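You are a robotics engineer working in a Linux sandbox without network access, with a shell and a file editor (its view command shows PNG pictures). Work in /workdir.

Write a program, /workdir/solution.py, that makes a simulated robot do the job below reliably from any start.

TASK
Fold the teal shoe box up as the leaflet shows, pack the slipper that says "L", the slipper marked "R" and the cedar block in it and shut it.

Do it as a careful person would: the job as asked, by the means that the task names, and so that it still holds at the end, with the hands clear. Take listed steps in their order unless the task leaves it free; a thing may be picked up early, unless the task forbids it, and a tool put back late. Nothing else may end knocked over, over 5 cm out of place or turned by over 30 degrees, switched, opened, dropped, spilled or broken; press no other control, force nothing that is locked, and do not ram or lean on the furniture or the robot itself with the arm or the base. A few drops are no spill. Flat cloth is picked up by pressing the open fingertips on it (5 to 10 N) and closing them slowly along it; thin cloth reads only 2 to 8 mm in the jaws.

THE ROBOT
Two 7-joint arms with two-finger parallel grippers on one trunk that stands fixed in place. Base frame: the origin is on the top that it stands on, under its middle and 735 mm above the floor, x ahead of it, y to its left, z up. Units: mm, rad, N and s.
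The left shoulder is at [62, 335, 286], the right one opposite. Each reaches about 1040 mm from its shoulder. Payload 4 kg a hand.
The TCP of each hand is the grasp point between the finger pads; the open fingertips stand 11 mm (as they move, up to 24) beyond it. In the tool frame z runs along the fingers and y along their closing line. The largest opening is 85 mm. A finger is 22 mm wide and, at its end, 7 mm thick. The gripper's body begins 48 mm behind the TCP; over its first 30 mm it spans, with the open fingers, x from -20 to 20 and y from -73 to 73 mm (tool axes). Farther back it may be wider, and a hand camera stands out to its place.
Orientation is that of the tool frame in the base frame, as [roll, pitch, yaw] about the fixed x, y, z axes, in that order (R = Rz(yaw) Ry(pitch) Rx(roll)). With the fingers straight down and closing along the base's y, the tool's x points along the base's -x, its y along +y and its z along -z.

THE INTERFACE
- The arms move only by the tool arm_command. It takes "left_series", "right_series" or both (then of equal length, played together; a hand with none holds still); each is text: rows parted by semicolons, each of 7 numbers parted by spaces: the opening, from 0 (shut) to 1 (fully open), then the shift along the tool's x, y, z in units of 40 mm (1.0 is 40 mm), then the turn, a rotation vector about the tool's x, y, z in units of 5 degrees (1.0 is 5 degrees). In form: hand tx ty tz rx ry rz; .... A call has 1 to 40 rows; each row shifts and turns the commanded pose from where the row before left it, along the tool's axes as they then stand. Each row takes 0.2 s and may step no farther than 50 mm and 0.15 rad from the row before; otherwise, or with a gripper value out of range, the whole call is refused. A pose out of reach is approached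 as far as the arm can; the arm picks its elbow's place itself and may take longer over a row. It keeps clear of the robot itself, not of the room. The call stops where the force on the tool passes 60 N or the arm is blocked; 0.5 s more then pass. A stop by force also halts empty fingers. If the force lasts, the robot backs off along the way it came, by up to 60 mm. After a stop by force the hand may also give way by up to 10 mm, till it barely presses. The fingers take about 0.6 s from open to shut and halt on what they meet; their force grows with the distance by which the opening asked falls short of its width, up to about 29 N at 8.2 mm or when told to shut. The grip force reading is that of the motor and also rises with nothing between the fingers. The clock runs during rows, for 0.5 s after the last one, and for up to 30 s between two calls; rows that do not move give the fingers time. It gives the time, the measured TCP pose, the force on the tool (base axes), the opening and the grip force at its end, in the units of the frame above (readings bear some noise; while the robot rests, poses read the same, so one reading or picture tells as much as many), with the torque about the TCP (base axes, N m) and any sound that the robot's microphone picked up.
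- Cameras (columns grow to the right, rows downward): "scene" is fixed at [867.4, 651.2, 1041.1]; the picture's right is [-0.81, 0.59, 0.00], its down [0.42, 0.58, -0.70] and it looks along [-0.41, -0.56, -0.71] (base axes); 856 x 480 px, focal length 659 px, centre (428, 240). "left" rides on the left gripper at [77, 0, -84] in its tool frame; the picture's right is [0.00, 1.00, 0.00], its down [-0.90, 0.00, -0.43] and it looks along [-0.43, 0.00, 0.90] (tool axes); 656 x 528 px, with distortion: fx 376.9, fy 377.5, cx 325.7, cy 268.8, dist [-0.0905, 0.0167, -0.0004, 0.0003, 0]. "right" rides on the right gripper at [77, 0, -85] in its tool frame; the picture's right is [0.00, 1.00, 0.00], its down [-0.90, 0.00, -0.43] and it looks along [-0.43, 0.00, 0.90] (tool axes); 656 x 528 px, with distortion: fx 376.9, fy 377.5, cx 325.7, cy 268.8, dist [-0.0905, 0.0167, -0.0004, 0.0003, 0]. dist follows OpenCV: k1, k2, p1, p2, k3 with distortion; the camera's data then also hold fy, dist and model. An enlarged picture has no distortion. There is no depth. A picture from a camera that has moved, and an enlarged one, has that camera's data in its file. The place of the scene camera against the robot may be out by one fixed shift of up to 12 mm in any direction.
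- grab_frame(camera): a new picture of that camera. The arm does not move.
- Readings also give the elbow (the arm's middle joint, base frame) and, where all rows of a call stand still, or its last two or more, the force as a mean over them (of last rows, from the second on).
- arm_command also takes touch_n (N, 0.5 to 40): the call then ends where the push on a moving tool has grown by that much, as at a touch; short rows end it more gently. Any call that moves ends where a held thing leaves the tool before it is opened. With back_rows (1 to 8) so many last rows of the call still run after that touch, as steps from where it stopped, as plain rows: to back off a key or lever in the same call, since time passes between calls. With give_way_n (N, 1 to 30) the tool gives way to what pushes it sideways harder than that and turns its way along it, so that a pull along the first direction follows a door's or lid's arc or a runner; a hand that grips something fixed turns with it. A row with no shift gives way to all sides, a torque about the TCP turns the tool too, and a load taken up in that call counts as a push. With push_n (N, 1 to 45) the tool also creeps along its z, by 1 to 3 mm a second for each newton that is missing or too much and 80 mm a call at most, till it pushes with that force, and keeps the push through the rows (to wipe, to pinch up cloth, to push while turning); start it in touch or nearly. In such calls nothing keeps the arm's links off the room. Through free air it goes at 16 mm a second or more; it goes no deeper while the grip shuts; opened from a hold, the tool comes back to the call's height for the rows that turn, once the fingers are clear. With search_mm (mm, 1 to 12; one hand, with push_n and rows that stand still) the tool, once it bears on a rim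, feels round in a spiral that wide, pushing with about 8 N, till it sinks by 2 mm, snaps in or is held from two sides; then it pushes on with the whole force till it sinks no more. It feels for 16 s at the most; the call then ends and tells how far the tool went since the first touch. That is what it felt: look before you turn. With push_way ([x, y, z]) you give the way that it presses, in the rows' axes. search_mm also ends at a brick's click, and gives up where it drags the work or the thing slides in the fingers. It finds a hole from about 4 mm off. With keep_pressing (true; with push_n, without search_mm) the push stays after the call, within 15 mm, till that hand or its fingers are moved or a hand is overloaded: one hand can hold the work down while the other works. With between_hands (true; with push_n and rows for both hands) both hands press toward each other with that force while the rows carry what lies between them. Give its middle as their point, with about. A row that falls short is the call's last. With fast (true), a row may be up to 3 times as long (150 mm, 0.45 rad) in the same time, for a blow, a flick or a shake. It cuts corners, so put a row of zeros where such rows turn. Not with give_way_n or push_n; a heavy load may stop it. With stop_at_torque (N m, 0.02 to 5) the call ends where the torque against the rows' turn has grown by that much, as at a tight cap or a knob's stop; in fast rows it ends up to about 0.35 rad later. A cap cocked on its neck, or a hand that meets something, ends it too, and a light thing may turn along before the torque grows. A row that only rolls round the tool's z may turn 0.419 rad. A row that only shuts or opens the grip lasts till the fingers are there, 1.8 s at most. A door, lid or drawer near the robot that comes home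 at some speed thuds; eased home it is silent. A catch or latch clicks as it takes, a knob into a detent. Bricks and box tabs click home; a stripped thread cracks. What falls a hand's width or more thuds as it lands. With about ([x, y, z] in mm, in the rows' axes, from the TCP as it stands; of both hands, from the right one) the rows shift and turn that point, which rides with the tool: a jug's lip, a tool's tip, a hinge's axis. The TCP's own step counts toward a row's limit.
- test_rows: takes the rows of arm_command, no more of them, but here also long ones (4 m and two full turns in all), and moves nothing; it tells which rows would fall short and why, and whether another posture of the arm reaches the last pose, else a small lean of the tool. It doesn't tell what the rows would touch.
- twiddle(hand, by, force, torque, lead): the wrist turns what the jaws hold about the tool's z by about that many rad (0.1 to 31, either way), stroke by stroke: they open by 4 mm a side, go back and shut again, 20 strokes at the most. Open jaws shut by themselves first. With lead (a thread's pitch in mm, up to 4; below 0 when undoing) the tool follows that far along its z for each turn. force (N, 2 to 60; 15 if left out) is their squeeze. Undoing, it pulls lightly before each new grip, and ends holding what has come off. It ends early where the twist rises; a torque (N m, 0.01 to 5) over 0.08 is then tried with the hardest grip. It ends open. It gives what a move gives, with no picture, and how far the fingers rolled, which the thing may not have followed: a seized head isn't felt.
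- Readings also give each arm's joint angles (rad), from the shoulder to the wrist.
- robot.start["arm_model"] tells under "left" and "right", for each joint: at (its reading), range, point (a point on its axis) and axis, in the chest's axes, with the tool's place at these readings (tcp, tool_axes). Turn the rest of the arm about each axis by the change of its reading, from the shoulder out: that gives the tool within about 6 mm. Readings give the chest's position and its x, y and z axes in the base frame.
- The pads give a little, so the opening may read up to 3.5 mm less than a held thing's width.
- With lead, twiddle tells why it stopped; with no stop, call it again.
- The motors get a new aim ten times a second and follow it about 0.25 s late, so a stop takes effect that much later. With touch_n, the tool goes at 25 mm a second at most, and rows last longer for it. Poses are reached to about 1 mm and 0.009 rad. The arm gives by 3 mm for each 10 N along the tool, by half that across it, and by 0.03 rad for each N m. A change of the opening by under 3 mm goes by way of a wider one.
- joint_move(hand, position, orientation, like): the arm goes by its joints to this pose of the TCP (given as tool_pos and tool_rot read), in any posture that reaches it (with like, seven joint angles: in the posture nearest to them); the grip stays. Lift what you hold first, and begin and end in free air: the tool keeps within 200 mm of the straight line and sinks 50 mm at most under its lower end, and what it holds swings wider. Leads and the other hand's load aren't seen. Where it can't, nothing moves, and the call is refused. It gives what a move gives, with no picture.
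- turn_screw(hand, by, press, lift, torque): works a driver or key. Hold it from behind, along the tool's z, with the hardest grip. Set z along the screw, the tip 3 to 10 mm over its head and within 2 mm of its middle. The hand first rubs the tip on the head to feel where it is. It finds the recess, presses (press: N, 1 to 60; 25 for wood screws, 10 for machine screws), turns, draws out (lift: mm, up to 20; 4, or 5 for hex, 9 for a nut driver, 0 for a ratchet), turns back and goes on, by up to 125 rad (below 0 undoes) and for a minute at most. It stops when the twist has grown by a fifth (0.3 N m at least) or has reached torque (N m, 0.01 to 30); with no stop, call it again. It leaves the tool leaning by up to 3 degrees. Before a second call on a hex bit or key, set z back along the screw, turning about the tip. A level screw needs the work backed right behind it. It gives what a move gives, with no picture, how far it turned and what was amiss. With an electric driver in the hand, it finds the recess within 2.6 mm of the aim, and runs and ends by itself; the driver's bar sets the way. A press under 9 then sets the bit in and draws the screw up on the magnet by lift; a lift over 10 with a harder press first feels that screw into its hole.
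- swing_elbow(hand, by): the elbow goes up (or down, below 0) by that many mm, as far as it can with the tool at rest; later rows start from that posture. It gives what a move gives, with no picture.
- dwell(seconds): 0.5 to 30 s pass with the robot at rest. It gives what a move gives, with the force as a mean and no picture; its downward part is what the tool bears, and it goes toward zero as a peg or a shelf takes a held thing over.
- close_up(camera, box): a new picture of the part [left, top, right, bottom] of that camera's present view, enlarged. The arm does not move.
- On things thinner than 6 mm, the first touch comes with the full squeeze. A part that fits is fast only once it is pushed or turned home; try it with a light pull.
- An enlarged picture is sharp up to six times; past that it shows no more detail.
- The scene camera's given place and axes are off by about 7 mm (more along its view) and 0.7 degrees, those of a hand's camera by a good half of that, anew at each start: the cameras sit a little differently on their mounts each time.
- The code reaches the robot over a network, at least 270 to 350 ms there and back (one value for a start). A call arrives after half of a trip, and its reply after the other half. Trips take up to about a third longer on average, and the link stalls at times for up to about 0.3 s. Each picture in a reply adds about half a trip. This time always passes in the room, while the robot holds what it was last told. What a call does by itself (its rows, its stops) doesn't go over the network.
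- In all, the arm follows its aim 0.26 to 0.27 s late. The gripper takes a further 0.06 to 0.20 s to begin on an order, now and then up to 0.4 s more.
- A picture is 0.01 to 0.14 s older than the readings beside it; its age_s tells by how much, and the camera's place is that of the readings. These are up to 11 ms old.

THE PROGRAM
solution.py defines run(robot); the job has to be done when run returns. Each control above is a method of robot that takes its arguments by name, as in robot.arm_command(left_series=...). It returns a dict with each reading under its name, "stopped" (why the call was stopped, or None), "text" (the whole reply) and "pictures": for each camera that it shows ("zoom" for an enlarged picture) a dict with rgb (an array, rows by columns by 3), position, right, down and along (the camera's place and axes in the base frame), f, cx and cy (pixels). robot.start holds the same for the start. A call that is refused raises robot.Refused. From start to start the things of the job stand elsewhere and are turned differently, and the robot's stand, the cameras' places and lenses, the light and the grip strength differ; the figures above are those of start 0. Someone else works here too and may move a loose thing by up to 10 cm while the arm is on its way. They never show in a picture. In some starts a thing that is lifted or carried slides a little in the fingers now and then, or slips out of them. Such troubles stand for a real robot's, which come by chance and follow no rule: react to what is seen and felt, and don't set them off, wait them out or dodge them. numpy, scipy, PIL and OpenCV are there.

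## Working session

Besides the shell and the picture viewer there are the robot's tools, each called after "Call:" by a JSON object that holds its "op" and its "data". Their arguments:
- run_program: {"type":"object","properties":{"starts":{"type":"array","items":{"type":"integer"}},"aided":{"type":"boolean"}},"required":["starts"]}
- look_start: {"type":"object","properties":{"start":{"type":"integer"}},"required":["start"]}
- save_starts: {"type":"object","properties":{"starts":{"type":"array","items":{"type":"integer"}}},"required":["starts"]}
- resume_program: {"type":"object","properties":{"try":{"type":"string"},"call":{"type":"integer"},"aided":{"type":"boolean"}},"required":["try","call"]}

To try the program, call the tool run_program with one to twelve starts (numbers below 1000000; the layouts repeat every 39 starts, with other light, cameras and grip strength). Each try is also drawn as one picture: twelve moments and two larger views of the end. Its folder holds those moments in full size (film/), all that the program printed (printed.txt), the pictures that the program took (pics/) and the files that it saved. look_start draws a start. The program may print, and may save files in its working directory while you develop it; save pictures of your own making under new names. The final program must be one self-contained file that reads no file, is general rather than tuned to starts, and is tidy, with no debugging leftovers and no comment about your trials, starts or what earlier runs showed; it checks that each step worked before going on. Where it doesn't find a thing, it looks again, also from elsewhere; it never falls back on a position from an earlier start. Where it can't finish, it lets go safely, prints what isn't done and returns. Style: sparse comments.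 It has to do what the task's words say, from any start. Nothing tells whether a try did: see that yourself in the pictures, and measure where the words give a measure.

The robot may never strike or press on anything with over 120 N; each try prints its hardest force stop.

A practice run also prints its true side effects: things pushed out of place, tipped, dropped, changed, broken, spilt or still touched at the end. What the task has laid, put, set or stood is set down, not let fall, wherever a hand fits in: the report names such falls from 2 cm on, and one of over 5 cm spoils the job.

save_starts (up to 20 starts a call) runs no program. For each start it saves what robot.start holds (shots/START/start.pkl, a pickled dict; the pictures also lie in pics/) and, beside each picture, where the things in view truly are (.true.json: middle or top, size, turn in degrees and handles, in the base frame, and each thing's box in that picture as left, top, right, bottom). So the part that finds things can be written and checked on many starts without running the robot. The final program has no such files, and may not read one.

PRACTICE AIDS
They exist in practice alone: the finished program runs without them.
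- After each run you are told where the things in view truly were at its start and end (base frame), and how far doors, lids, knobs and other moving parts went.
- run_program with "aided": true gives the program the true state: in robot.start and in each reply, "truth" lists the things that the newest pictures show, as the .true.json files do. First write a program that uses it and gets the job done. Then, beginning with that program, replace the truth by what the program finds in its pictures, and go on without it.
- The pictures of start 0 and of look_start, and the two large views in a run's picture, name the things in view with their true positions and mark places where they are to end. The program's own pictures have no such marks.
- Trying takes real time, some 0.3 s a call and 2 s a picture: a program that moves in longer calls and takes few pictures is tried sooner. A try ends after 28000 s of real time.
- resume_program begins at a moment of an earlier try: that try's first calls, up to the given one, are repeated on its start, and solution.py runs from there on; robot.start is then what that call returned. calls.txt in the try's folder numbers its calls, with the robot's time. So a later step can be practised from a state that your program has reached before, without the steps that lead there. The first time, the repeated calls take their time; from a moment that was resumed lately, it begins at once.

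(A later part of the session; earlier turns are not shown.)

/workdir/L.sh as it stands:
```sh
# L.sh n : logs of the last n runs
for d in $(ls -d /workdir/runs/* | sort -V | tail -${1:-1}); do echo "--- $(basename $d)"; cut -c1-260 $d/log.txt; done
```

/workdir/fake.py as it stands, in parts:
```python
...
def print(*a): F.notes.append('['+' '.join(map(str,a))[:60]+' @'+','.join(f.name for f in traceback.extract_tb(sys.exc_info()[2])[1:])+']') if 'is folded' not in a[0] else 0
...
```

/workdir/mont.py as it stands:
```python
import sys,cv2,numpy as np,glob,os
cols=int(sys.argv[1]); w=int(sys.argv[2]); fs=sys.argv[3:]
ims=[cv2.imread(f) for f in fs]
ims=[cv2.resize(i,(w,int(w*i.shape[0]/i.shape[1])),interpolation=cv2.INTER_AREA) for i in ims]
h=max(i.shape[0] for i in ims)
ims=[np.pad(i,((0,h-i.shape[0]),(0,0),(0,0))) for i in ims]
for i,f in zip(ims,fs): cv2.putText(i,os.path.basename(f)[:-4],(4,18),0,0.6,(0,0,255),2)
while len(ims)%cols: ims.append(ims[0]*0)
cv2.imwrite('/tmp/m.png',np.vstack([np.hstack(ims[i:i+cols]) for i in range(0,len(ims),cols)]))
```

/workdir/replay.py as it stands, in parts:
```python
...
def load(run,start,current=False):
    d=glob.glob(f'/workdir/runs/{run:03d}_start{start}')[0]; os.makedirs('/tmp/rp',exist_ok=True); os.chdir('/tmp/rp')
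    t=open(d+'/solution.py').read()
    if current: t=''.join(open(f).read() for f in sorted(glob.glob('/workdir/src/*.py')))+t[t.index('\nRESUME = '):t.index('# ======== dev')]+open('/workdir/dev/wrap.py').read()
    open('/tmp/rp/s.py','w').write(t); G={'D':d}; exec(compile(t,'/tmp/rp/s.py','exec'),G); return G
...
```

```bash
cd /workdir && sed -n 420,640p src/g_steps.py; cat S.sh T.sh
```

```text
    def spots(self):
        """Where along its row the thing may lie, and which way it then points."""
        if not self.toes:
            return [(0, 90), (0, -90)]
        return [(0, -90 * self.toes[0])] if self.shape is SLIPPER else [(-42 * self.toes[0], a) for a in (90, -90)]

    def role(self, place):
        source, (x, z, roll), role = self.bench.things[self.name], self.ROWS[self.name], Role()
        for lean, camera, (y, yaw) in itertools.product((0, 15, -15, 28, -28), (0, 180), self.spots()):
            grasp = tip_at(self.hold + EZ * 11 * abs(sin(lean)), attitude(camera, lean, 0), self.width)
            R = turn(EY, roll) @ turn(EZ, yaw)
            pick, put = place.local(source(moved(grasp, gap=STROKE))), Pose(R @ grasp.p + vec(x, y, z), R @ grasp.R, 0)
            out, along = pick.p[:2]
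            beside = tip_at(vec(max(out, 35), np.clip(along, -270, 270) if out > 0 else 270 * np.sign(along), 108), put.R)
            lifted = raised(moved(pick, gap=0), 65 if abs(along) > 240 else 108)
            role[lean, camera, yaw] = [[drawn_back(pick, 150)], [pick], [lifted, beside, tip_at(vec(20, put.p[1], 108), put.R)],
                                       [raised(put, 105), moved(put, -8 * EZ)],
                                       [drawn_back(put, 60), raised(drawn_back(put, 60), 170)]]
        return role

    def needs(self, place):
        return [[[self.role(place)]]]

    def act(self):
        bench, rig = self.bench, self.rig
        self.before = bench.contents(self.shape.colour)
        choice, = bench.enter(self.needs(bench.box)[0], bench.box)
        hand, known = choice.hand, bench.things[self.name]
        seen = bench.sightings(bench.eyes.view(hand, known.c), self.shape, known.c[:2], (150, 150))
        seen += [Place(*p.c[:2], p.angle + 180, p.c[2]) for p in seen if self.shape is BLOCK]
        if not seen or min(map(known.apart, seen)) > 40:
            raise Failed('it is not where it was')
        bench.things[self.name] = min(seen, key=known.apart)
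        choice = choice._replace(strokes=self.role(bench.box)[choice.key])
        bench.lower([choice], above_all=60)
        if not 0.4 * self.width < rig.grip(0, hand) < self.width + 12:
            raise Failed('the fingers missed it')
        _, _, carry, put, leave = bench.box(choice.strokes)
        self.heading = int(np.sign(choice.key[2]))
        stopped = rig.move(hand, *carry, step=30, carrying=True)
        if not stopped and (self.tried > 1 or bench.in_place([hand])):
            rig.move(hand, *put, step=10, touch_n=3, carrying=True)
        if rig.pose[hand].gap < 10:
            raise Failed('it slipped out of the fingers')
        if stopped or rig.tip(hand)[2] > HEIGHT - 12:
            rig.move(hand, above(rig.aim[hand], 108), *carry[::-1][-1 if stopped else 0:], step=30, carrying=True)
            raise Failed(stopped or 'it does not go into the box')
        rig.grip(min(STROKE, rig.pose[hand].gap + 9), hand)
        rig.move(hand, *(moved(pose, gap=rig.aim[hand].gap) for pose in leave))

    def review(self):
        bench = self.bench
        bench.inspect()
        if bench.contents(self.shape.colour) > self.before + self.area:
            self.toes.append(self.heading)
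            bench.packed.append(self.name)
            del bench.things[self.name]
        else:
            bench.find_things()

    def done(self):
        return self.name in self.bench.packed


class LidStep(Step):
    rests, ground = oblong(50, 50, 0), scatter([oblong(-90, 90, 125)])

    @property
    def rise(self):
        return self.angle('back') + self.angle('lid')


class Flap(LidStep):
    """Bends the tuck flap over and leaves the lid standing upright."""
    name = 'tuck flap'

    def needs(self, place):
        rise, bend = self.rise, self.angle('flap')
        low, high = min(rise, 64), min(100 + max(0, 80 - rise) * (0.25 + 0.5 * self.tried), 120)
        over = 70 + 6 * self.tried if bend < 24 else 10 if bend > 46 else bend

        def bending(s):
            def at(rise, lean, camera, gap=0, far=58):
                R = attitude(camera, lean, 0)
                return Pose(HINGE + LID_DEPTH * lid_axes(rise)[0] + 40 * s * EY - far * R[:, 2], R, gap)

            def strokes(lean, camera):
                def arc(a, b):
                    return [at(*values, camera) for values in np.linspace(a, b, 6)]

                grasp = at(rise - 0.12 * (90 - rise - bend + lean), lean, camera, STROKE)
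                bent, upright = (low, over + low - 90), (high, high - 55)
                return [[drawn_back(grasp, 70)], [grasp], arc((rise, lean), bent), arc(bent, upright) + arc(upright, (88, 33)),
                        [at(88, 33, camera, 40, 120)]]

            along = max(rise + bend - 90, -15)
            return Role({(lean, camera): strokes(lean, camera) for lean in (along, max(along, 0)) for camera in (90 * s, -90 * s)})

        return [[[bending(s), side_pinches(-s)] for s in SIDES]]

    def act(self):
        bench = self.bench
        worker, holder = bench.stage(self.needs(bench.box)[0])
        bench.lower([holder])
        self.rig.grip(GENTLY, holder.hand)
        bench.do([worker], 1, 20)
        bench.pinch(worker.hand)
        bench.do([worker], 2, 20, 0.1)
        bench.do([worker], 3, 15, 0.1)
        self.rig.grip(40, worker.hand)
        bench.do([worker], 4)
        bench.angles.update({'lid': 0, 'flap': 33})
        bench.release(holder.hand, 36, 160)

    def doubts(self):
        return lid_doubts()

    def done(self):
        return 74 < self.rise < 100 and 22 < self.angle('flap') < 48


class Shut(LidStep):
    """Steers the wings into the box, then the flap, and presses the lid home."""
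    name, AJAR = 'shutting the lid', 135

    def steering(self, s, rise):
        def at(rise, bend, gap=0):
            along, inward = lid_axes(rise)
            wing = s * EY * cos(bend) + inward * sin(bend)
            z, x = -(along * cos(13) + wing * sin(13)), wing * cos(13) - along * sin(13)
            return Pose(HINGE + s * WING_CREASE * EY + 113 * along + 51 * wing - 12 * z, np.array([x, np.cross(z, x), z]).T, gap)

        bend = self.angle(('wing', s))
        grasp, end = at(rise, bend, 50), at(self.AJAR, 91)
        out = drawn_back(end, 30).p
        leave = [Pose(out + vec(0, s * y, z), turn(EY, a) @ end.R, 16) for y, z, a in ((0, 0, -6), (80, 10, -15), (80, 110, -45))]
        return Role({0: [[drawn_back(grasp, 50)], [grasp], [at(rise, a) for a in np.linspace(bend, 94, 6)],
                         [at(a, 94) for a in np.linspace(rise, self.AJAR, 8)] + [end], leave]})

    def tucking(self, s):
        def strokes(lean, camera):
            def at(rise, bend, far=40):
                along, inward = lid_axes(rise)
                point = HINGE + 25 * s * EY + along * (LID_DEPTH + far * cos(bend) + 1.5 * sin(bend))
                return tip_at(point + inward * (far * sin(bend) - 1.5 * cos(bend)), R, 60, (0, np.sign(R[0, 1]) * 30, 0))

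            R = attitude(camera, lean, 0)
            end, top = at(164, 110, 34), tip_at(vec(42, 0, 160), attitude(camera))
            return [[raised(at(self.AJAR, 33), 260)], [at(self.AJAR, 36)],
                    [at(*values) for values in np.linspace((self.AJAR + 2, 33), (145, 118), 6)] + [at(152, 118), at(158, 118, 37), end],
                    [moved(end, vec(12, 0, 5), STROKE), moved(end, vec(20, 0, 75), STROKE), moved(top, gap=STROKE)] + [top] * 4
                    + [raised(top, 125)], [raised(top, 95)]]

        return Role({(lean, camera): strokes(lean, camera) for lean in (20, 12) for camera in (90 * s, -90 * s)})

    @staticmethod
    def backing(s):
        role = Role()
        for side, lean, camera in itertools.product((0, 20, -20, 32, -32), (-10, 0), (90, -90)):
            R = turn(EX, -side) @ attitude(camera, lean, 0)
            pose = tip_at(vec(-108, 25 * s + 20 * R[1, 2], 55), R)
            role[side, lean, camera] = [[raised(pose, 220)], [pose], [moved(pose, 18 * EX)], [pose, raised(pose, 200)]]
        return role

    @staticmethod
    def firming(s):
        return Role({(lean, camera): [[tip_at(vec(0, 104 * s, z), attitude(camera, lean, 90 * s))] for z in (160, 90)]
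                     for lean in (0, 8) for camera in (0, 90 * s)})

    def needs(self, place):
        rise = self.rise if 70 < self.rise < 110 else 85
        return [[[self.steering(s, rise) for s in SIDES]], self.tucks]

    @cached_property
    def tucks(self):
        return [[self.tucking(s), self.backing(s)] for s in SIDES]

    def act(self):
        bench, rig = self.bench, self.rig
        wings = bench.stage(self.needs(bench.box)[0])
        bench.do(wings, 1, 20)
        bench.pinch(*HANDS)
        bench.do(wings, 2, 15, 0.12)
        bench.do(wings, 3, 10, 0.06)
        bench.angles.update({'lid': self.AJAR - self.angle('back'), ('wing', 1): 90, ('wing', -1): 90})
        casts = [bench.planner.cast([roles], bench.box, hands=[wing.hand]) for roles, wing in zip(self.tucks, wings)]
        tucker, backer = max(casts, key=lambda cast: cast[0])[1]
        for choice in (tucker, backer):
            rig.grip(16, choice.hand)
            bench.do([wing for wing in wings if wing.hand == choice.hand], 4)
            bench.planner.enter([choice], bench.box, bench.obstacles(), busy=True)
            bench.do([choice], 1, 15)
        bench.do([backer], 2, 8)
        bench.do([tucker], 2, 5)
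        bench.do([tucker], 3, 15)
        self.press(tucker.hand, bench.box(tucker.strokes[4][0]))
        bench.angles.update({'lid': 92, 'flap': 88})
        rig.move(tucker.hand, raised(rig.aim[tucker.hand], 200))
        bench.do([backer], 3)
        for choice in bench.enter([[self.firming(s) for s in SIDES]], bench.box):
            bench.do([choice], 1)
            self.press(choice.hand, rig.aim[choice.hand])
            bench.do([choice], 0)

    def press(self, hand, over):
        self.rig.move(hand, raised(over, HEIGHT - 1), step=4, touch_n=12)
        if self.rig.tip(hand)[2] > HEIGHT + 12:
            raise Failed('the lid does not go down')
        self.rig.push(hand, -EZ, 15)
        self.rig.move(hand, over)

    def doubts(self):
        return [either('lid', range(93, -60, -6)), either('flap', range(88, 0, -12)),
                *(either(('wing', s), range(90, -1, -15)) for s in SIDES)]

    def done(self):
        return self.rise > 168 and min(self.angle(name) for name in ('flap', ('wing', 1), ('wing', -1))) > 75


sh /workdir/L.sh $1 | grep -v "FRONT EARS $\|BACK EARS $\|calibrated\|SLIPPER . $\|CEDAR BLOCK $\|INNER SIDE WALLS $\|OUTER SIDE WALLS $\|FRONT WALL $\|TUCK FLAP $\|held thing left" | sed 's/   look//; s/; the commanded.*//' | cut -c1-190
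# T.sh run start from to
d=$(ls -d /workdir/runs/*$1_start$2); awk -v a=$3 -v b=$4 '/^[0-9]/{n=$1} n>=a && n<=b && !/^==/' $d/trace.txt | sed 's/  */ /g; s/\[ /[/g; s/arm_c //; s/enter,enter/enter/; s/^\([0-9]*\) [0-9]*s /\1 /; s/; the commanded pose.*//; s/the force on the tool changed by as much as was asked/touch/' | cut -c1-200
```

```bash
cd /workdir && ls runs | tail -5; d=$(ls -d runs/*049_start2); ls $d | head -40; grep -v "^[0-9]" $d/printed.txt | cut -c1-200 | head -50; sh T.sh 049 2 160 200
```

```text
048_start7
049_start19
049_start2
049_start24
049_start7
calls.txt
film
film.png
log.txt
pics
printed.txt
rec.pkl
snaps.pkl
solution.py
trace.txt
v015_things.jpg
v039_look.jpg
v056_look.jpg
v069_look.jpg
v082_look.jpg
v097_look.jpg
v108_look.jpg
v122_look.jpg
v139_look.jpg
v156_look.jpg
v167_look.jpg
v205_look.jpg
v216_look.jpg
v296_look.jpg
v308_look.jpg
v320_look.jpg
back and side walls: the side wall did not fold over the ears
Stopped at: back and side walls. Not done: back and side walls, slipper L, slipper R, cedar block, tuck flap, shutting the lid.
160 make_room,shift,lower l [73.4 34.5 34.2] g49.9 F[0.2 -0.3 0.1] {'touch_n': 8} 
161 make_room,shift,pinch,grip l [73.6 34.3 30.9] g2.9 F[-0.4 0.9 -0.6] 
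162 make_room,shift l [100.4 96.6 30.8] g3.4 F[-0.5 -1.5 0.1] 
163 make_room,shift,release,grip l [73.4 34.8 31.2] g35.9 F[0.2 0.7 -0.3] 
164 make_room,shift,release l [75. 34.8 149.6] g35.9 F[0.1 -0.1 -0.1] 
 enter [('left', (105, 12), 0.3), ('right', (-90, 12), 0.29)]
165 make_room,shift,inspect,enter l [-32.1 117.9 320.1] g85.1 F[0.4 0.2 -0.3] r [0.2 -122.7 316. ] g85.3 F[0.5 -0.1 -0.1] 
 refined (364,106,-9.8) moved 1.6 share 0.99
 enter [('right', (-10, -5), 0.3), ('left', -2, 0.23)]
168 act,raise_back,stage,enter l [-84.9 105.4 189.7] g40.3 F[0.4 -0.3 0.2] r [-114.2 -104.5 191.4] g40.5 F[0.2 0.3 0.6] 
 refined (363,105,-10.0) moved 1.3 share 0.99
171 act,raise_back,lower r [-112.6 -105. 119.4] g40.5 F[0.4 -0.4 0.4] 
172 act,raise_back,lower r [-112.3 -106.1 37.5] g40.5 F[-0.3 0.6 0.4] {'touch_n': 8} 
173 act,raise_back,pinch,grip r [-111.9 -106. 35.7] g2.7 F[0.2 -0.2 1.1] 
174 act,raise_back,do r [-85.9 -104.9 53. ] g3.3 F[-0.1 -0.2 0.6] 
175 act,raise_back,lower l [-84.5 105.6 110.2] g40.3 F[0.3 -0.8 0.2] 
176 act,raise_back,lower l [-84.8 106.7 51.1] g40.3 F[-0. 0.1 -0.4] {'touch_n': 8} 
177 act,raise_back,pinch,grip l [-84.5 106.1 49.3] g3.3 F[0.2 -2.6 0.5] 
178 act,raise_back,leave_ear,grip r [-85.8 -104.6 53.3] g34.8 F[-0.7 0.3 -0.2] 
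179 act,raise_back,leave_ear r [-58.2 -104. 171.4] g34.8 F[-0.9 -1.1 0. ] 
180 act,raise_back,do l [-54.3 104.7 47.4] g3.4 F[-0.9 -0.6 0.7] 
181 act,raise_back,do r [-47.7 -104.2 189.7] g40.2 F[0.2 -0.1 -0.6] 
182 act,raise_back,lower r [-46.9 -104.6 118.9] g40.2 F[-0.3 -0.8 1. ] 
183 act,raise_back,lower r [-47.4 -105.1 46.6] g40.2 F[-0.1 0.6 -0.5] {'touch_n': 8} 
184 act,raise_back,pinch,grip r [-47.1 -105.4 44.6] g3.5 F[0. 0. 0.] 
185 act,raise_back,leave_ear,grip l [-54. 104.4 49.1] g34.8 F[0.5 0.4 -0.7] 
186 act,raise_back,leave_ear l [-19.4 104.3 170.5] g34.8 F[-0.5 0.1 0.2] 
187 act,raise_back,do r [-30.3 -104.7 31.7] g3.5 F[-0.4 -0.2 5.5] 
188 act,raise_back,push r [-33.5 -104.2 27.3] g2.8 F[-3.8 -1.3 12.6] {'push_n': 15} 
 enter [('left', 0, 0.3)]
189 act,roll,enter,travel l [0.4 189.4 161. ] g84.9 F[0.1 0.5 -0.7] 
190 act,roll,lower l [0.4 184.4 92.2] g84.9 F[0.2 0.7 -0.6] 
191 act,roll,lower l [0.3 158.5 34.4] g84.9 F[-0.1 1. 0.5] {'touch_n': 8} 
192 act,roll,do l [-0. 81.1 94.2] g85.2 F[-0. 6.1 0.9] 
193 act,roll,do l [-1.3 91.5 30.6] g76.3 F[-6.4 1.6 9.9] 
194 act,roll,do l [2.1 99.4 31.6] g77.1 F[-4.3 -9.2 10.9] 
195 withdraw l [2.1 98.8 31.9] g77.7 F[0.1 -0.6 1.1] {'touch_n': 3} ["stopped in row 1 (left hand): touch
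196 withdraw,grip l [2.3 100. 33.8] g85.1 F[-2.2 2.3 0.1] 
197 withdraw l [15.2 97.5 169.4] g85.1 F[0.2 -0.1 0. ] 
198 withdraw,grip r [-30.5 -104.7 18.6] g22.8 F[0.6 0.4 0.6] 
199 withdraw r [-12. -104.4 166.6] g22.8 F[0.1 -0.8 -0.3] 
 enter [('left', (65, 25), 0.3), ('right', (-65, 25), 0.3)]
200 review,inspect,enter l [40.3 165.8 372.8] g85.1 F[-0.2 -0. 0.1] r [39.4 -169.5 369.9] g85.1 F[0.1 -0.4 0. ] 
```

```bash
cd /workdir && d=$(ls -d runs/*049_start2); ls $d/film $d/pics | head -90 | tr '\n' ' '; python3 mont.py 2 700 $d/v167_look.jpg $d/v205_look.jpg; sh T.sh 049 2 200 235
```

```text
runs/049_start2/film: 00_0s.png 01_30s.png 02_58s.png 03_97s.png 04_132s.png 05_174s.png 06_227s.png 07_290s.png 08_360s.png 09_483s.png 10_605s.png 11_726s.png  runs/049_start2/pics: 000_left.json 000_left.png 000_right.json 000_right.png 000_scene.json 000_scene.png 001_left.json 001_left.png 002_right.json 002_right.png 003_scene.json 003_scene.png 007_left.json 007_left.png 010_left.json 010_left.png 014_right.json 014_right.png 017_right.json 017_right.png 019_left.json 019_left.png 022_left.json 022_left.png 023_right.json 023_right.png 052_left.json 052_left.png 053_right.json 053_right.png 062_left.json 062_left.png 073_left.json 073_left.png 074_right.json 074_right.png 076_left.json 076_left.png 077_right.json 077_right.png 089_left.json 089_left.png 090_right.json 090_right.png 092_left.json 092_left.png 093_right.json 093_right.png 104_left.json 104_left.png 105_right.json 105_right.png 108_right.json 108_right.png 109_left.json 109_left.png 121_left.json 121_left.png 122_right.json 122_right.png 125_left.json 125_left.png 134_left.json 134_left.png 135_right.json 135_right.png 137_left.json 137_left.png 138_right.json 138_right.png 150_left.json 150_left.png 151_right.json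 151_right.png 153_left.json 200 review,inspect,enter l [40.3 165.8 372.8] g85.1 F[-0.2 -0. 0.1] r [39.4 -169.5 369.9] g85.1 F[0.1 -0.4 0. ] 
201 joint review,inspect,enter,arrive,jump l [38.9 168.4 373.5] g85.1 F[-0.3 -0.1 -0.3] 
202 joint review,inspect,enter,arrive,jump r [38.1 -168.5 373.1] g85.1 F[-0.7 -0.7 0. ] 
 refined (366,104,-7.0) moved 8.3 share 0.23
 refined (441,95,-10.7) moved 13.3 share 0.93
 enter [('left', (35, 90), 0.3)]
206 make_room,shift,stage,enter,travel l [73.1 33.6 151.6] g50.2 F[-0.8 0.6 0.2] 
 refined (439,92,-11.0) moved 4.3 share 0.71
208 make_room,shift,lower l [73.8 33.8 91.3] g50.2 F[-0.1 -0. -0.1] 
209 make_room,shift,lower l [73. 35.9 33.3] g50.2 F[-0.6 -0. -0.3] {'touch_n': 8} 
210 make_room,shift,pinch,grip l [73.3 35.8 29.9] g2.9 F[-1. -0.2 -0.6] 
211 make_room,shift l [-1.4 32.6 30.9] g2.9 F[0.1 -0.1 -0.1] 
212 make_room,shift,release,grip l [75.2 36. 32.5] g35.9 F[0.9 0.4 0.1] 
213 make_room,shift,release l [75.3 37.4 151.2] g35.9 F[-0.1 -0.2 -1. ] 
 enter [('left', (105, 12), 0.29), ('right', (-90, 12), 0.29)]
214 make_room,shift,inspect,enter l [-32.1 119.9 316.8] g85.2 F[-0.4 0.5 0.6] r [0.8 -122.6 319.7] g85.1 F[-0.4 -0.9 -0.2] 
 refined (366,104,-10.4) moved 1.7 share 0.96
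 enter [('right', (-10, -5), 0.3), ('left', -2, 0.24)]
217 act,raise_back,stage,enter l [-83.2 103.9 191.4] g39.8 F[-0. -0.3 -1. ] r [-112.4 -105.8 190.9] g40.3 F[0.7 0.1 -0.2] 
 refined (364,105,-10.3) moved 1.6 share 0.96
220 act,raise_back,lower r [-113.4 -105.1 108.8] g40.3 F[-0.3 0.2 -0.3] 
221 act,raise_back,lower r [-114.3 -105.3 37.6] g40.3 F[-0.3 1. -0.1] {'touch_n': 8} 
222 act,raise_back,pinch,grip r [-114. -105.5 35.8] g2.6 F[-0.3 0.1 1.5] 
223 act,raise_back,do r [-85.7 -104.1 52.4] g2.6 F[-0.4 0.4 1. ] 
224 act,raise_back,lower l [-83.2 104.7 109. ] g39.8 F[-0. -0.9 -0.4] 
225 act,raise_back,lower l [-83.2 104.5 52.6] g39.8 F[-0.2 -0.4 0.6] {'touch_n': 8} 
226 act,raise_back,pinch,grip l [-83. 104.5 50.7] g2.7 F[0.4 2.4 -0.1] 
227 act,raise_back,leave_ear,grip r [-86.1 -103.9 53.2] g34.7 F[0. -1.1 0.5] 
228 act,raise_back,leave_ear r [-59.9 -102.3 170.5] g34.7 F[0.7 0.2 0.8] 
229 act,raise_back,do l [-55.1 103.7 47.8] g3.2 F[-1.9 -0.4 1.8] 
230 act,raise_back,do r [-46.9 -106.1 188.6] g40.0 F[1.1 -0.2 -0.5] 
231 act,raise_back,lower r [-44.4 -105.5 117.5] g40.0 F[-0.1 -0.2 0.4] 
232 act,raise_back,lower r [-46.4 -105.1 48.5] g40.0 F[0.5 -0.3 -0.1] {'touch_n': 8} 
233 act,raise_back,pinch,grip r [-46.5 -105.4 46.5] g3.2 F[0.2 -1.8 0.1] 
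234 act,raise_back,leave_ear,grip l [-54.5 104.1 48.7] g34.7 F[0. 0.4 -0.3] 
235 act,raise_back,leave_ear l [-19.7 104.8 169.6] g34.7 F[-0. 0.6 0.8] 
```

View /tmp/m.png

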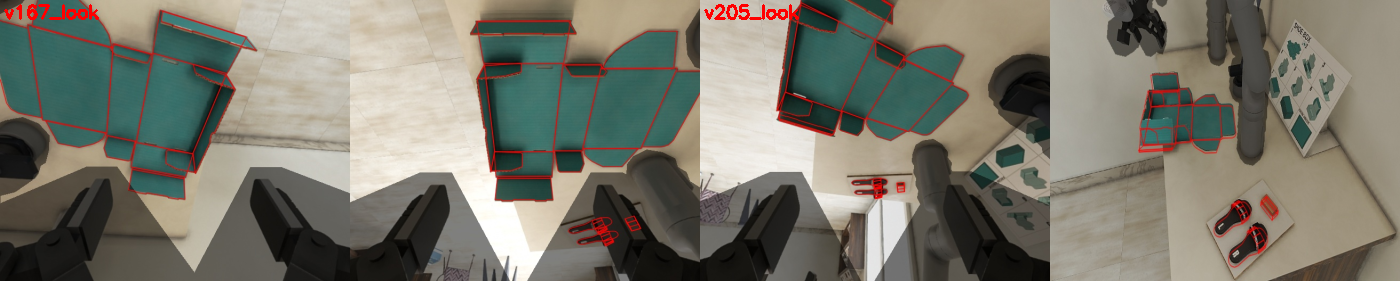

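```bash
cd /workdir && d=runs/049_start2; grep -n "^17[0-9] \|^18[0-9] \|^19[0-9] " $d/trace.txt | cut -c1-30 | tr '\n' ' '; echo; grep -n "edge" $d/log.txt runs/049_start24/log.txt | cut -c1-200; grep -n "raise_back" runs/049_start24/trace.txt | cut -c1-220 | sed 's/  */ /g'; cat dev/wrap.py | head -120
```

```text
198:171 382s arm_c act,raise_b 199:172 386s arm_c act,raise_b 200:173 388s arm_c act,raise_b 201:174 392s arm_c act,raise_b 202:175 393s arm_c act,raise_b 203:176 396s arm_c act,raise_b 204:177 398s arm_c act,raise_b 205:178 400s arm_c act,raise_b 206:179 401s arm_c act,raise_b 207:180 404s arm_c act,raise_b 208:181 406s arm_c act,raise_b 209:182 408s arm_c act,raise_b 210:183 411s arm_c act,raise_b 211:184 413s arm_c act,raise_b 212:185 414s arm_c act,raise_b 213:186 416s arm_c act,raise_b 214:187 419s arm_c act,raise_b 215:188 421s arm_c act,raise_b 217:189 424s arm_c act,roll,en 218:190 425s arm_c act,roll,lo 219:191 428s arm_c act,roll,lo 220:192 433s arm_c act,roll,do 221:193 438s arm_c act,roll,do 222:194 442s arm_c act,roll,do 224:195 443s arm_c withdraw l  225:196 445s arm_c withdraw,gr 226:197 447s arm_c withdraw l  227:198 449s arm_c withdraw,gr 228:199 451s arm_c withdraw r  
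runs/049_start2/log.txt:6:#43 edge 433
runs/049_start24/log.txt:6:#46 edge 433
190:162 373s arm_c act,raise_back,stage,enter,enter l [-83.8 104.1 188. ] g40.6 F[-0.2 0.3 1. ] r [-115.1 -104.5 190.8] g39.5 F[0.1 0.3 0.6] 
192:165 376s arm_c act,raise_back,lower r [-114.3 -103.7 119.5] g39.5 F[ 1.3 -0.1 -0.3] 
193:166 380s arm_c act,raise_back,lower r [-115.4 -106.8 36.4] g39.5 F[-0.4 -0.5 -0.8] {'touch_n': 8} 
194:167 382s arm_c act,raise_back,pinch,grip r [-115. -107. 34.3] g2.8 F[ 0.3 0.2 -0.2] 
195:168 386s arm_c act,raise_back,do r [ -86.9 -105.2 53.4] g3.2 F[1. 0.5 0.2] 
196:169 387s arm_c act,raise_back,lower l [-85.7 105.2 106.7] g40.6 F[-0. -0.4 0.3] 
197:170 390s arm_c act,raise_back,lower l [-84.5 105.8 52.3] g40.6 F[-0.6 -0. -0.4] {'touch_n': 8} 
198:171 392s arm_c act,raise_back,pinch,grip l [-84.2 105.2 50.6] g3.0 F[ 0.7 -2.1 -0.9] 
199:172 394s arm_c act,raise_back,leave_ear,grip r [ -87.3 -105.6 54.6] g34.6 F[ 0.7 -0.2 -0.2] 
200:173 395s arm_c act,raise_back,leave_ear r [ -57. -105.1 169.5] g34.6 F[-0.2 0.2 -1.2] 
201:174 398s arm_c act,raise_back,do l [-55.1 103.7 47.7] g3.0 F[ 0.3 -0.8 1.3] 
202:175 400s arm_c act,raise_back,do r [ -46.8 -104.8 189.2] g40.1 F[ 0.5 -0.7 -0.1] 
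203:176 402s arm_c act,raise_back,lower r [ -47.1 -102.5 115.5] g40.1 F[ 0. 0.4 -0.3] 
204:177 405s arm_c act,raise_back,lower r [ -48.3 -105.9 45.8] g40.1 F[-0.3 0.1 0.2] {'touch_n': 8} 
205:178 407s arm_c act,raise_back,pinch,grip r [ -47.8 -106. 44.2] g3.0 F[-0.2 -1.3 0.5] 
206:179 409s arm_c act,raise_back,leave_ear,grip l [-54.4 103.9 48.9] g34.7 F[ 1.5 -1.2 0.4] 
207:180 410s arm_c act,raise_back,leave_ear l [-17.5 102. 167.3] g34.7 F[-0.3 0.1 -0.3] 
208:181 414s arm_c act,raise_back,do r [ -29.3 -106. 32.3] g3.0 F[-2. -0.9 3.9] 
209:182 415s arm_c act,raise_back,push r [ -29.8 -105.5 29.8] g2.7 F[-3. -1.3 17. ] {'push_n': 15} 


# ======== development wrapper
import builtins, time, pickle, base64, traceback, sys
np.set_printoptions(precision=1, suppress=True, linewidth=200)
_log = open('log.txt', 'w'); _tr = open('trace.txt', 'w')
def trace(*a): builtins.print(*a, file=_tr, flush=True)
def log(*a): builtins.print(f'#{spy.calls}', *a, file=_log, flush=True); trace('==', *a)
def print(*a):
    builtins.print(*a); tb = sys.exc_info()[2]
    log('PRINT', *a, '@' + ','.join(f'{f.name}:{f.lineno}' for f in traceback.extract_tb(tb)[1:] if f.name != 'g') if tb else '')
def abbr(k): return k if isinstance(k, str) else ''.join(w[0] for w in k[0].split()) + '+-'[k[1] < 0]
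TN = {'front wall': 'front', 'back wall': 'back', 'lid': 'lid', 'tuck flap': 'flap', 'flap': 'flap', 'lid flap': 'flap'}
for _w, _s in (('right', 1), ('left', -1)):
    for _a, _b in (('front ear', 'front ear'), ('back ear', 'back ear'), ('outer wall', 'outer'), ('wall top', 'top'), ('inner wall', 'inner'), ('wing', 'wing'), ('lid wing', 'wing'), ('dust flap', 'wing')):
        TN[f'{_w} {_a}'] = (_b, _s)
class Spy:
    def __init__(s, robot):
        s.r = robot; s.Refused = robot.Refused; s.calls = RESUME[0] if RESUME else 0; s.rec = []; s.ang = {}; s.box = None; s.things = []; s.n = 0; s.clock = 0
        s.start = dict(robot.start)
        if 'left_tool_pos' not in s.start: s.start.update(robot.dwell(seconds=0.5)); s.calls += 1
        if RESUME: s.start.update(pickle.loads(base64.b64decode(RESUME[1]))['start'])
        s.note(s.start); s.rec.append(('start', {}, s.lean(s.start)))
    def lean(s, r):
        return {**r, 'pictures': {k: {**p, 'rgb': None} for k, p in (r.get('pictures') or {}).items()}}
    def note(s, r):
        s.clock = r.get('clock', s.clock)
        for t in r.get('truth') or []:
            n = t['name'].replace('teal shoe box', '').strip()
            if n == '': s.box = Place(*t['centre'][:2], t['yaw'] - 90); s.tilt = t['tilt']
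            elif 'now' in t: s.ang[TN.get(n, n)] = t['now']
            elif n in ('slipper', 'cedar block'): s.things = [o for o in s.things if o['name'] != n or np.linalg.norm(vec(*o['centre']) - t['centre']) > 20] + [t]
    def __getattr__(s, name):
        def call(**kw):
            where = ','.join(f.name for f in traceback.extract_stack()[:-1] if f.filename == run.__code__.co_filename and f.name not in ('run', 'carry_out', 'play', 'move', 'g', '<listcomp>', '<module>'))
            try: r = getattr(s.r, name)(**kw)
            except s.Refused as e:
                s.calls += 1; s.rec.append((name, kw, str(e))); log('REFUSED', name, where, str(e)[:150]); raise
            s.calls += 1; s.note(r); s.rec.append((name, kw, s.lean(r)))
            if name not in ('grab_frame', 'close_up'):
                ex = [l for l in r['text'].split('\n') if l and not re.match('(left|right)[_ ]|chest|clock|stops so|hardest press', l)]
                b = B.box if B and B.box else WORLD; out = []
                for h in HANDS:
                    if h + '_series' in kw or kw.get('hand') == h:
                        p = Pose(vec(*r[h + '_tool_pos']), Rotation.from_euler('xyz', r[h + '_tool_rot']).as_matrix(), r[h + '_width'])
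                        out.append(f"{h[0]} {b.local(tip_of(p))} g{p.gap:.1f} F{vec(*r[h + '_contact_force']) @ b.R}")
                trace(s.calls, '%.0fs' % s.clock, name[:5], where, *out, {k: v for k, v in kw.items() if k in ('push_n', 'touch_n')} or '', ex or '')
                if ex and not ('touch_n' in kw and len(ex) == 1 and 'heard' not in ex[0]) and not ('push_n' in kw and not r['stopped'] and 'heard' not in ' '.join(ex)): log('>>', where, ' | '.join(ex)[:170])
            return r
        return call
def hook(cls, name, after=None, before=None):
    f = getattr(cls, name)
    def g(self, *a, **k):
        if before: before(self, *a, **k)
        out = f(self, *a, **k)
        if after: after(self, out, *a, **k)
        return out
    setattr(cls, name, g)
def pl(p): return '(%.0f,%.0f,%.1f)' % (*p.c[:2], p.angle)
def keep_rgb(v, out, picture, *a):
    rgb = picture['rgb']
    if picture.get('dist') is not None: rgb = cv2.undistort(np.uint8(rgb), np.vstack([np.c_[np.diag(v.focal), v.centre], EZ]), vec(*picture['dist']))
    v.bgr = np.ascontiguousarray(np.uint8(rgb)[:, :, ::-1]); VIEWS.append(v); del VIEWS[:-8]
def overlay(name, views, b):
    ims = []
    for v in views:
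        im = v.bgr.copy(); im[v.open == 0] //= 2
        for f in b.faces() + [f for n, p in b.things.items() for f in p(THINGS[n].faces)]:
            cv2.polylines(im, [np.int32(np.clip(v.pixels(f), -5000, 5000) * 8)], True, (0, 0, 255), 1, cv2.LINE_AA, 3)
        ims.append(cv2.resize(im, (656, 528)))
    cv2.imwrite('v%03d_%s.jpg' % (spy.calls, name), np.hstack(ims))
SHOWN = {}
def state_text(b):
    out = [pl(b.box)]
    if spy.box: out.append('err(%.1f,%.1f,%.1f)' % (*spy.box.local(b.box.c)[:2], wrap(b.box.angle - spy.box.angle)) + (f' TILT{spy.tilt}' if spy.tilt else ''))
    for k in PANELS:
        e, t = round(b.angles.get(k, 0)), round(spy.ang.get(k, 0))
        o = SHOWN.get(k, (0, 0))
        if abs(e - o[0]) > 3 or abs(t - o[1]) > 1: out.append(f'{abbr(k)}={e}' + (f'/{t}' if spy.box else '')); SHOWN[k] = e, t
    return ' '.join(out)
def snapshot(tag):
    b = B
    st = dict(start={k: spy.start[k] for k in ('arm_model',)}, bench={k: v for k, v in b.__dict__.items() if k not in ('rig', 'eyes', 'planner', 'views')}, errors=b.eyes.errors, planner={k: v for k, v in b.planner.__dict__.items() if k != 'rig'},
              aim={h: tuple(p) for h, p in b.rig.aim.items()}, unsure=b.rig.unsure, clicks=b.rig.clicks, steps=[{k: v for k, v in s.__dict__.items() if k in ('tried', 'locked', 'bent', 'toes', 'seated')} for s in STEPS])
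    enc = lambda v: ('P', *v.c[:2], v.angle, v.c[2]) if isinstance(v, Place) else tuple(map(enc, v)) if isinstance(v, tuple) else {k: enc(x) for k, x in v.items()} if isinstance(v, dict) else v
    st['bench'] = enc(st['bench']); SNAPS[spy.calls] = base64.b64encode(pickle.dumps(st, 2)).decode()
def restore(b):
    st = pickle.loads(base64.b64decode(RESUME[1]))
    dec = lambda v: (Place(*v[1:]) if isinstance(v[0], str) else tuple(map(dec, v))) if isinstance(v, tuple) else {k: dec(x) for k, x in v.items()} if isinstance(v, dict) else v
    b.__dict__.update(dec(st['bench'])); b.eyes.errors.update(st['errors']); b.planner.__dict__.update(st['planner']); b.rig.aim = {h: Pose(*p) for h, p in st['aim'].items()}; b.rig.unsure = st['unsure']; b.rig.clicks = st['clicks']
    for s, d in zip(STEPS, st['steps']):
        for k, v in d.items():
            if k == 'toes': s.toes[:] = v
            else: setattr(s, k, v)
VIEWS, STEPS, SNAPS, B, SH = [], [], {}, None, [0]
hook(View, '__init__', keep_rgb)
hook(Step, '__init__', lambda s, *a: STEPS.append(s))
hook(Bench, '__init__', lambda b, *a: globals().update(B=b))
hook(Bench, 'refined', lambda b, out, views, place, *a: (SH.append(out[2]), trace('   refined', pl(out[0]), 'moved %.1f share %.2f' % (out[0].apart(place), out[2]))))
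def inspected(b, views, *a, **k): log('  look s%.2f' % SH[-1], state_text(b), *(['in %d %d' % (b.contents('black'), b.contents('cedar'))] if 'back' in b.fixed and b.angles.get('flap', 0) < 20 else [])); overlay('look', VIEWS[-2:] if not views else views, b); snapshot('look')
hook(Bench, 'inspect', inspected)
hook(Eyes, 'calibrate', lambda e, out, *a: log('calibrated s%.2f' % out[1], e.errors['left'], e.errors['right']))
def things_text(b):
    out = []
    for n, p in b.things.items():
        T = [t for t in spy.things if t['name'] == n[:len(t['name'])]]
        t = min(T, key=lambda t: np.linalg.norm(t['centre'] - p.c)) if T else None
        out.append(f'{n[-1]}{pl(p)}' + (' e(%.0f,%.0f,%.0f)' % (*p.local(vec(*t['centre']))[:2], wrap(t['yaw'] - p.angle)) if t else ''))
    return ' '.join(out)
hook(Bench, 'find_things', lambda b, *a: (log('things', things_text(b)), overlay('things', VIEWS[-1:], b)))
hook(Bench, 'survey', lambda b, *a: (log('survey', state_text(b)), snapshot('survey')))
hook(Bench, 'feel_edge', lambda b, *a: (log('edge %.0f' % b.edge), snapshot('edge')))
hook(Bench, 'shift', None, lambda b, places: log('SHIFT to', pl(places[-1])))
hook(Planner, 'enter', None, lambda p, cs, *a, **k: trace('   enter', [(c.hand, c.key, round(float(c.merit), 2)) for c in cs or []]))
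for _c in [c for c in list(globals().values()) if isinstance(c, type) and issubclass(c, Step) and 'act' in c.__dict__]:
    hook(_c, 'act', None, lambda s: log('%.0fs' % spy.clock, s.name.upper(), s.tried or ''))
if RESUME:
    Bench.survey = lambda b: (restore(b), b.inspect())
    _fe = Bench.feel_edge; Bench.feel_edge = lambda b: b.edge or _fe(b)
_run = run
```

```bash
cd /workdir && cat > /tmp/q.py <<'E'
import pickle,sys,numpy as np
np.set_printoptions(precision=2,suppress=True)
for run,rng in (('049_start2',list(range(173,189))+list(range(222,240))),('049_start24',range(167,183))):
    rec=pickle.load(open(f'runs/{run}/rec.pkl','rb'))
    print(run)
    for i in rng:
        n,kw,r=rec[i]
        if n!='arm_command': continue
        print(i,*[f"{h[0]} w{r[h+'_width']:.1f} gf{r[h+'_grasp_force']:.1f} T{np.array(r[h+'_ft_torque'])}" for h in ('left','right') if r[h+'_width']<10])
E
python3 /tmp/q.py; sh T.sh 049 2 236 262
```

```text
049_start2
173 r w2.7 gf15.4 T[ 0.03 -0.05 -0.07]
174 r w3.3 gf14.8 T[-0.08 -0.24  0.  ]
175 r w2.9 gf14.5 T[-0.04 -0.29  0.02]
176 r w2.9 gf15.0 T[ 0.   -0.24  0.03]
177 l w3.3 gf14.5 T[-0.13  0.    0.07] r w3.1 gf14.9 T[ 0.07 -0.25 -0.06]
178 l w3.3 gf15.5 T[-0.03 -0.19 -0.07]
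179 l w3.0 gf15.0 T[-0.01 -0.21  0.01]
180 l w3.4 gf14.7 T[-0.03 -0.27 -0.07]
181 l w2.9 gf14.1 T[-0.07 -0.18 -0.02]
182 l w2.9 gf15.3 T[-0.06 -0.21 -0.01]
183 l w2.9 gf15.2 T[-0.08 -0.21 -0.02]
184 l w2.9 gf15.2 T[-0.01 -0.14  0.  ] r w3.5 gf15.0 T[-0.02 -0.09 -0.06]
185 r w3.5 gf14.5 T[-0.04 -0.21 -0.03]
186 r w3.5 gf15.1 T[-0.05 -0.17 -0.06]
187 r w3.5 gf15.4 T[-0.03 -0.17  0.05]
188 r w2.8 gf15.0 T[-0.04  0.05  0.01]
222 r w2.6 gf15.2 T[0.05 0.05 0.07]
223 r w2.6 gf15.0 T[-0.03 -0.25  0.03]
224 r w2.6 gf14.7 T[-0.04 -0.27  0.01]
225 r w2.6 gf15.1 T[-0.01 -0.24  0.  ]
226 l w2.7 gf14.6 T[ 0.07 -0.06 -0.02] r w2.6 gf15.3 T[-0.15 -0.19  0.03]
227 l w2.7 gf15.2 T[ 0.  -0.2  0. ]
228 l w2.7 gf15.1 T[-0.05 -0.21  0.04]
229 l w3.2 gf15.1 T[-0.1  -0.33 -0.02]
230 l w2.9 gf15.3 T[ 0.   -0.17 -0.01]
231 l w2.9 gf14.4 T[-0.02 -0.2  -0.04]
232 l w2.9 gf15.4 T[-0.03 -0.2   0.  ]
233 l w2.9 gf15.2 T[ 0.04 -0.21 -0.05] r w3.2 gf15.1 T[-0.05  0.02  0.02]
234 r w2.7 gf15.2 T[ 0.   -0.19  0.  ]
235 r w3.3 gf15.1 T[ 0.01 -0.16  0.03]
236 r w2.8 gf14.8 T[-0.05 -0.06  0.02]
237 r w2.8 gf15.1 T[-0.05  0.06  0.01]
238 r w2.8 gf15.3 T[-0.01  0.13  0.03]
239 r w2.8 gf15.4 T[-0.01  0.15 -0.01]
049_start24
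167 r w2.8 gf37.9 T[-0.01  0.07  0.  ]
168 r w3.2 gf37.0 T[-0.05 -0.3  -0.02]
169 r w3.2 gf37.4 T[-0.05 -0.29 -0.01]
170 r w3.2 gf37.1 T[-0.04 -0.27  0.  ]
171 l w3.0 gf37.4 T[-0.07  0.07  0.06] r w2.7 gf37.6 T[ 0.04 -0.3  -0.08]
172 l w3.0 gf37.7 T[-0.02 -0.19  0.01]
173 l w3.0 gf37.9 T[-0.01 -0.21  0.  ]
174 l w3.0 gf37.4 T[ 0.   -0.24  0.01]
175 l w3.0 gf37.4 T[ 0.02 -0.18  0.  ]
176 l w3.0 gf37.9 T[-0.04 -0.19  0.01]
177 l w3.0 gf37.9 T[-0.01 -0.18  0.02]
178 l w3.0 gf37.3 T[ 0.01 -0.16  0.01] r w3.0 gf37.7 T[-0.02 -0.04  0.01]
179 r w3.0 gf37.7 T[ 0.02 -0.19  0.01]
180 r w3.0 gf37.2 T[ 0.01 -0.14  0.02]
181 r w3.0 gf37.3 T[-0.17 -0.37  0.01]
182 r w2.7 gf37.3 T[-0.2  -0.23 -0.11]
236 act,raise_back,do r [-32.5 -104.3 32.9] g2.8 F[-3.2 -0.4 9. ] 
237 act,raise_back,push r [-32.4 -104.3 30.8] g2.8 F[-4. -1.8 15.5] {'push_n': 15} 
 enter [('left', 0, 0.3)]
238 act,roll,enter,travel l [0. 177.8 160.9] g85.1 F[0.8 -1.1 -0.9] 
239 act,roll,lower l [0.4 164.3 95.4] g85.1 F[-0.2 -0.6 -0.5] 
240 act,roll,lower l [-0.7 147.2 56.5] g85.1 F[0.7 -0.1 0.6] {'touch_n': 8} 
241 act,roll,do l [0.2 78.4 92.7] g85.1 F[1.3 2. 0.4] 
242 act,roll,do l [0.3 93.3 22.8] g50.0 F[-0.5 3.7 6.5] 
243 act,roll,do l [1. 100.9 21.7] g23.9 F[-2.3 -5.9 15.1] 
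244 act,seat l [0.9 101. 21.8] g23.8 F[-2.4 -5.6 13.2] 
245 act,seat l [3.1 99.9 11.9] g25.6 F[-5.2 -5.4 38. ] 
246 act,seat l [3.5 101.6 12.3] g21.9 F[0.5 1.9 0.7] 
247 act,seat l [3.6 101.7 12.3] g21.7 F[-0.2 2.2 0.4] 
248 act,seat l [3.7 101.7 12.3] g21.7 F[0. 2.7 0.7] 
249 act,seat l [3.7 102.1 9.6] g20.6 F[-3.2 -0.8 32.3] 
250 act,seat l [3.7 102.7 9.7] g20.1 F[1. 0.7 0.3] 
251 act,seat l [1.1 104. 15.4] g17.5 F[0.2 -1.9 -3.1] 
252 act,seat l [1.1 105.3 10. ] g15.8 F[-6.2 -0.6 19.6] 
253 act,seat l [1.1 105.7 10.3] g14.7 F[0.2 -0.6 0.2] 
254 act,seat l [1.2 106. 10.2] g14.3 F[-3.9 2.1 24.4] 
255 act,seat l [1.2 106.2 10. ] g14.1 F[-3.7 3.6 25. ] 
256 act,seat l [2.7 105.9 9.4] g14.3 F[-3. 2.7 22.1] 
257 act,seat l [2.4 106. 10.3] g18.6 F[-0.1 -0.2 -0.2] 
258 act,seat l [1.7 105.9 11.2] g13.3 F[1.4 4.4 0.7] 
259 act,seat l [2.9 106.1 8.9] g12.7 F[-8.5 7.6 53.6] 
260 act,seat l [3.3 106.3 10. ] g12.7 F[0.3 0.7 2.1] 
261 act,seat l [3.3 106.5 10. ] g12.3 F[-0.2 0.3 3. ] 
262 act,seat l [3.4 107.8 10. ] g9.1 F[0.9 3.4 3.3] 
```

```bash
cd /workdir && d=runs/049_start2; python3 mont.py 2 800 $d/v216_look.jpg $d/v296_look.jpg $d/film/10_605s.png $d/film/11_726s.png; grep look $d/log.txt | tail -6 | cut -c1-250
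```

```text
#167   look s0.99 (364,106,-9.8) err(-0.9,-0.5,0.2)
#205   look s0.93 (441,95,-10.7) err(-0.2,-0.8,0.3) lid=-4/0 o+=31/38 t+=-35/82 i+=155/22 i-=4/8
#216   look s0.96 (366,104,-10.4) err(-0.1,-1.7,-0.4) o+=42/38
#296   look s0.89 (436,91,-9.8) err(-1.7,-0.9,0.2) back=4/0 flap=-7/0 fe+=90/90 o+=90/90 t+=90/94 i+=90/86 w+=-10/0 fe-=90/90 o-=90/90 t-=90/92 i-=90/88 w-=-9/1
#308   look s0.92 (434,92,-9.9) err(-1.4,-0.6,0.1)
#320   look s0.93 (433,91,-10.1) err(-0.6,-0.3,-0.1) t-=90/94 i-=90/86
```

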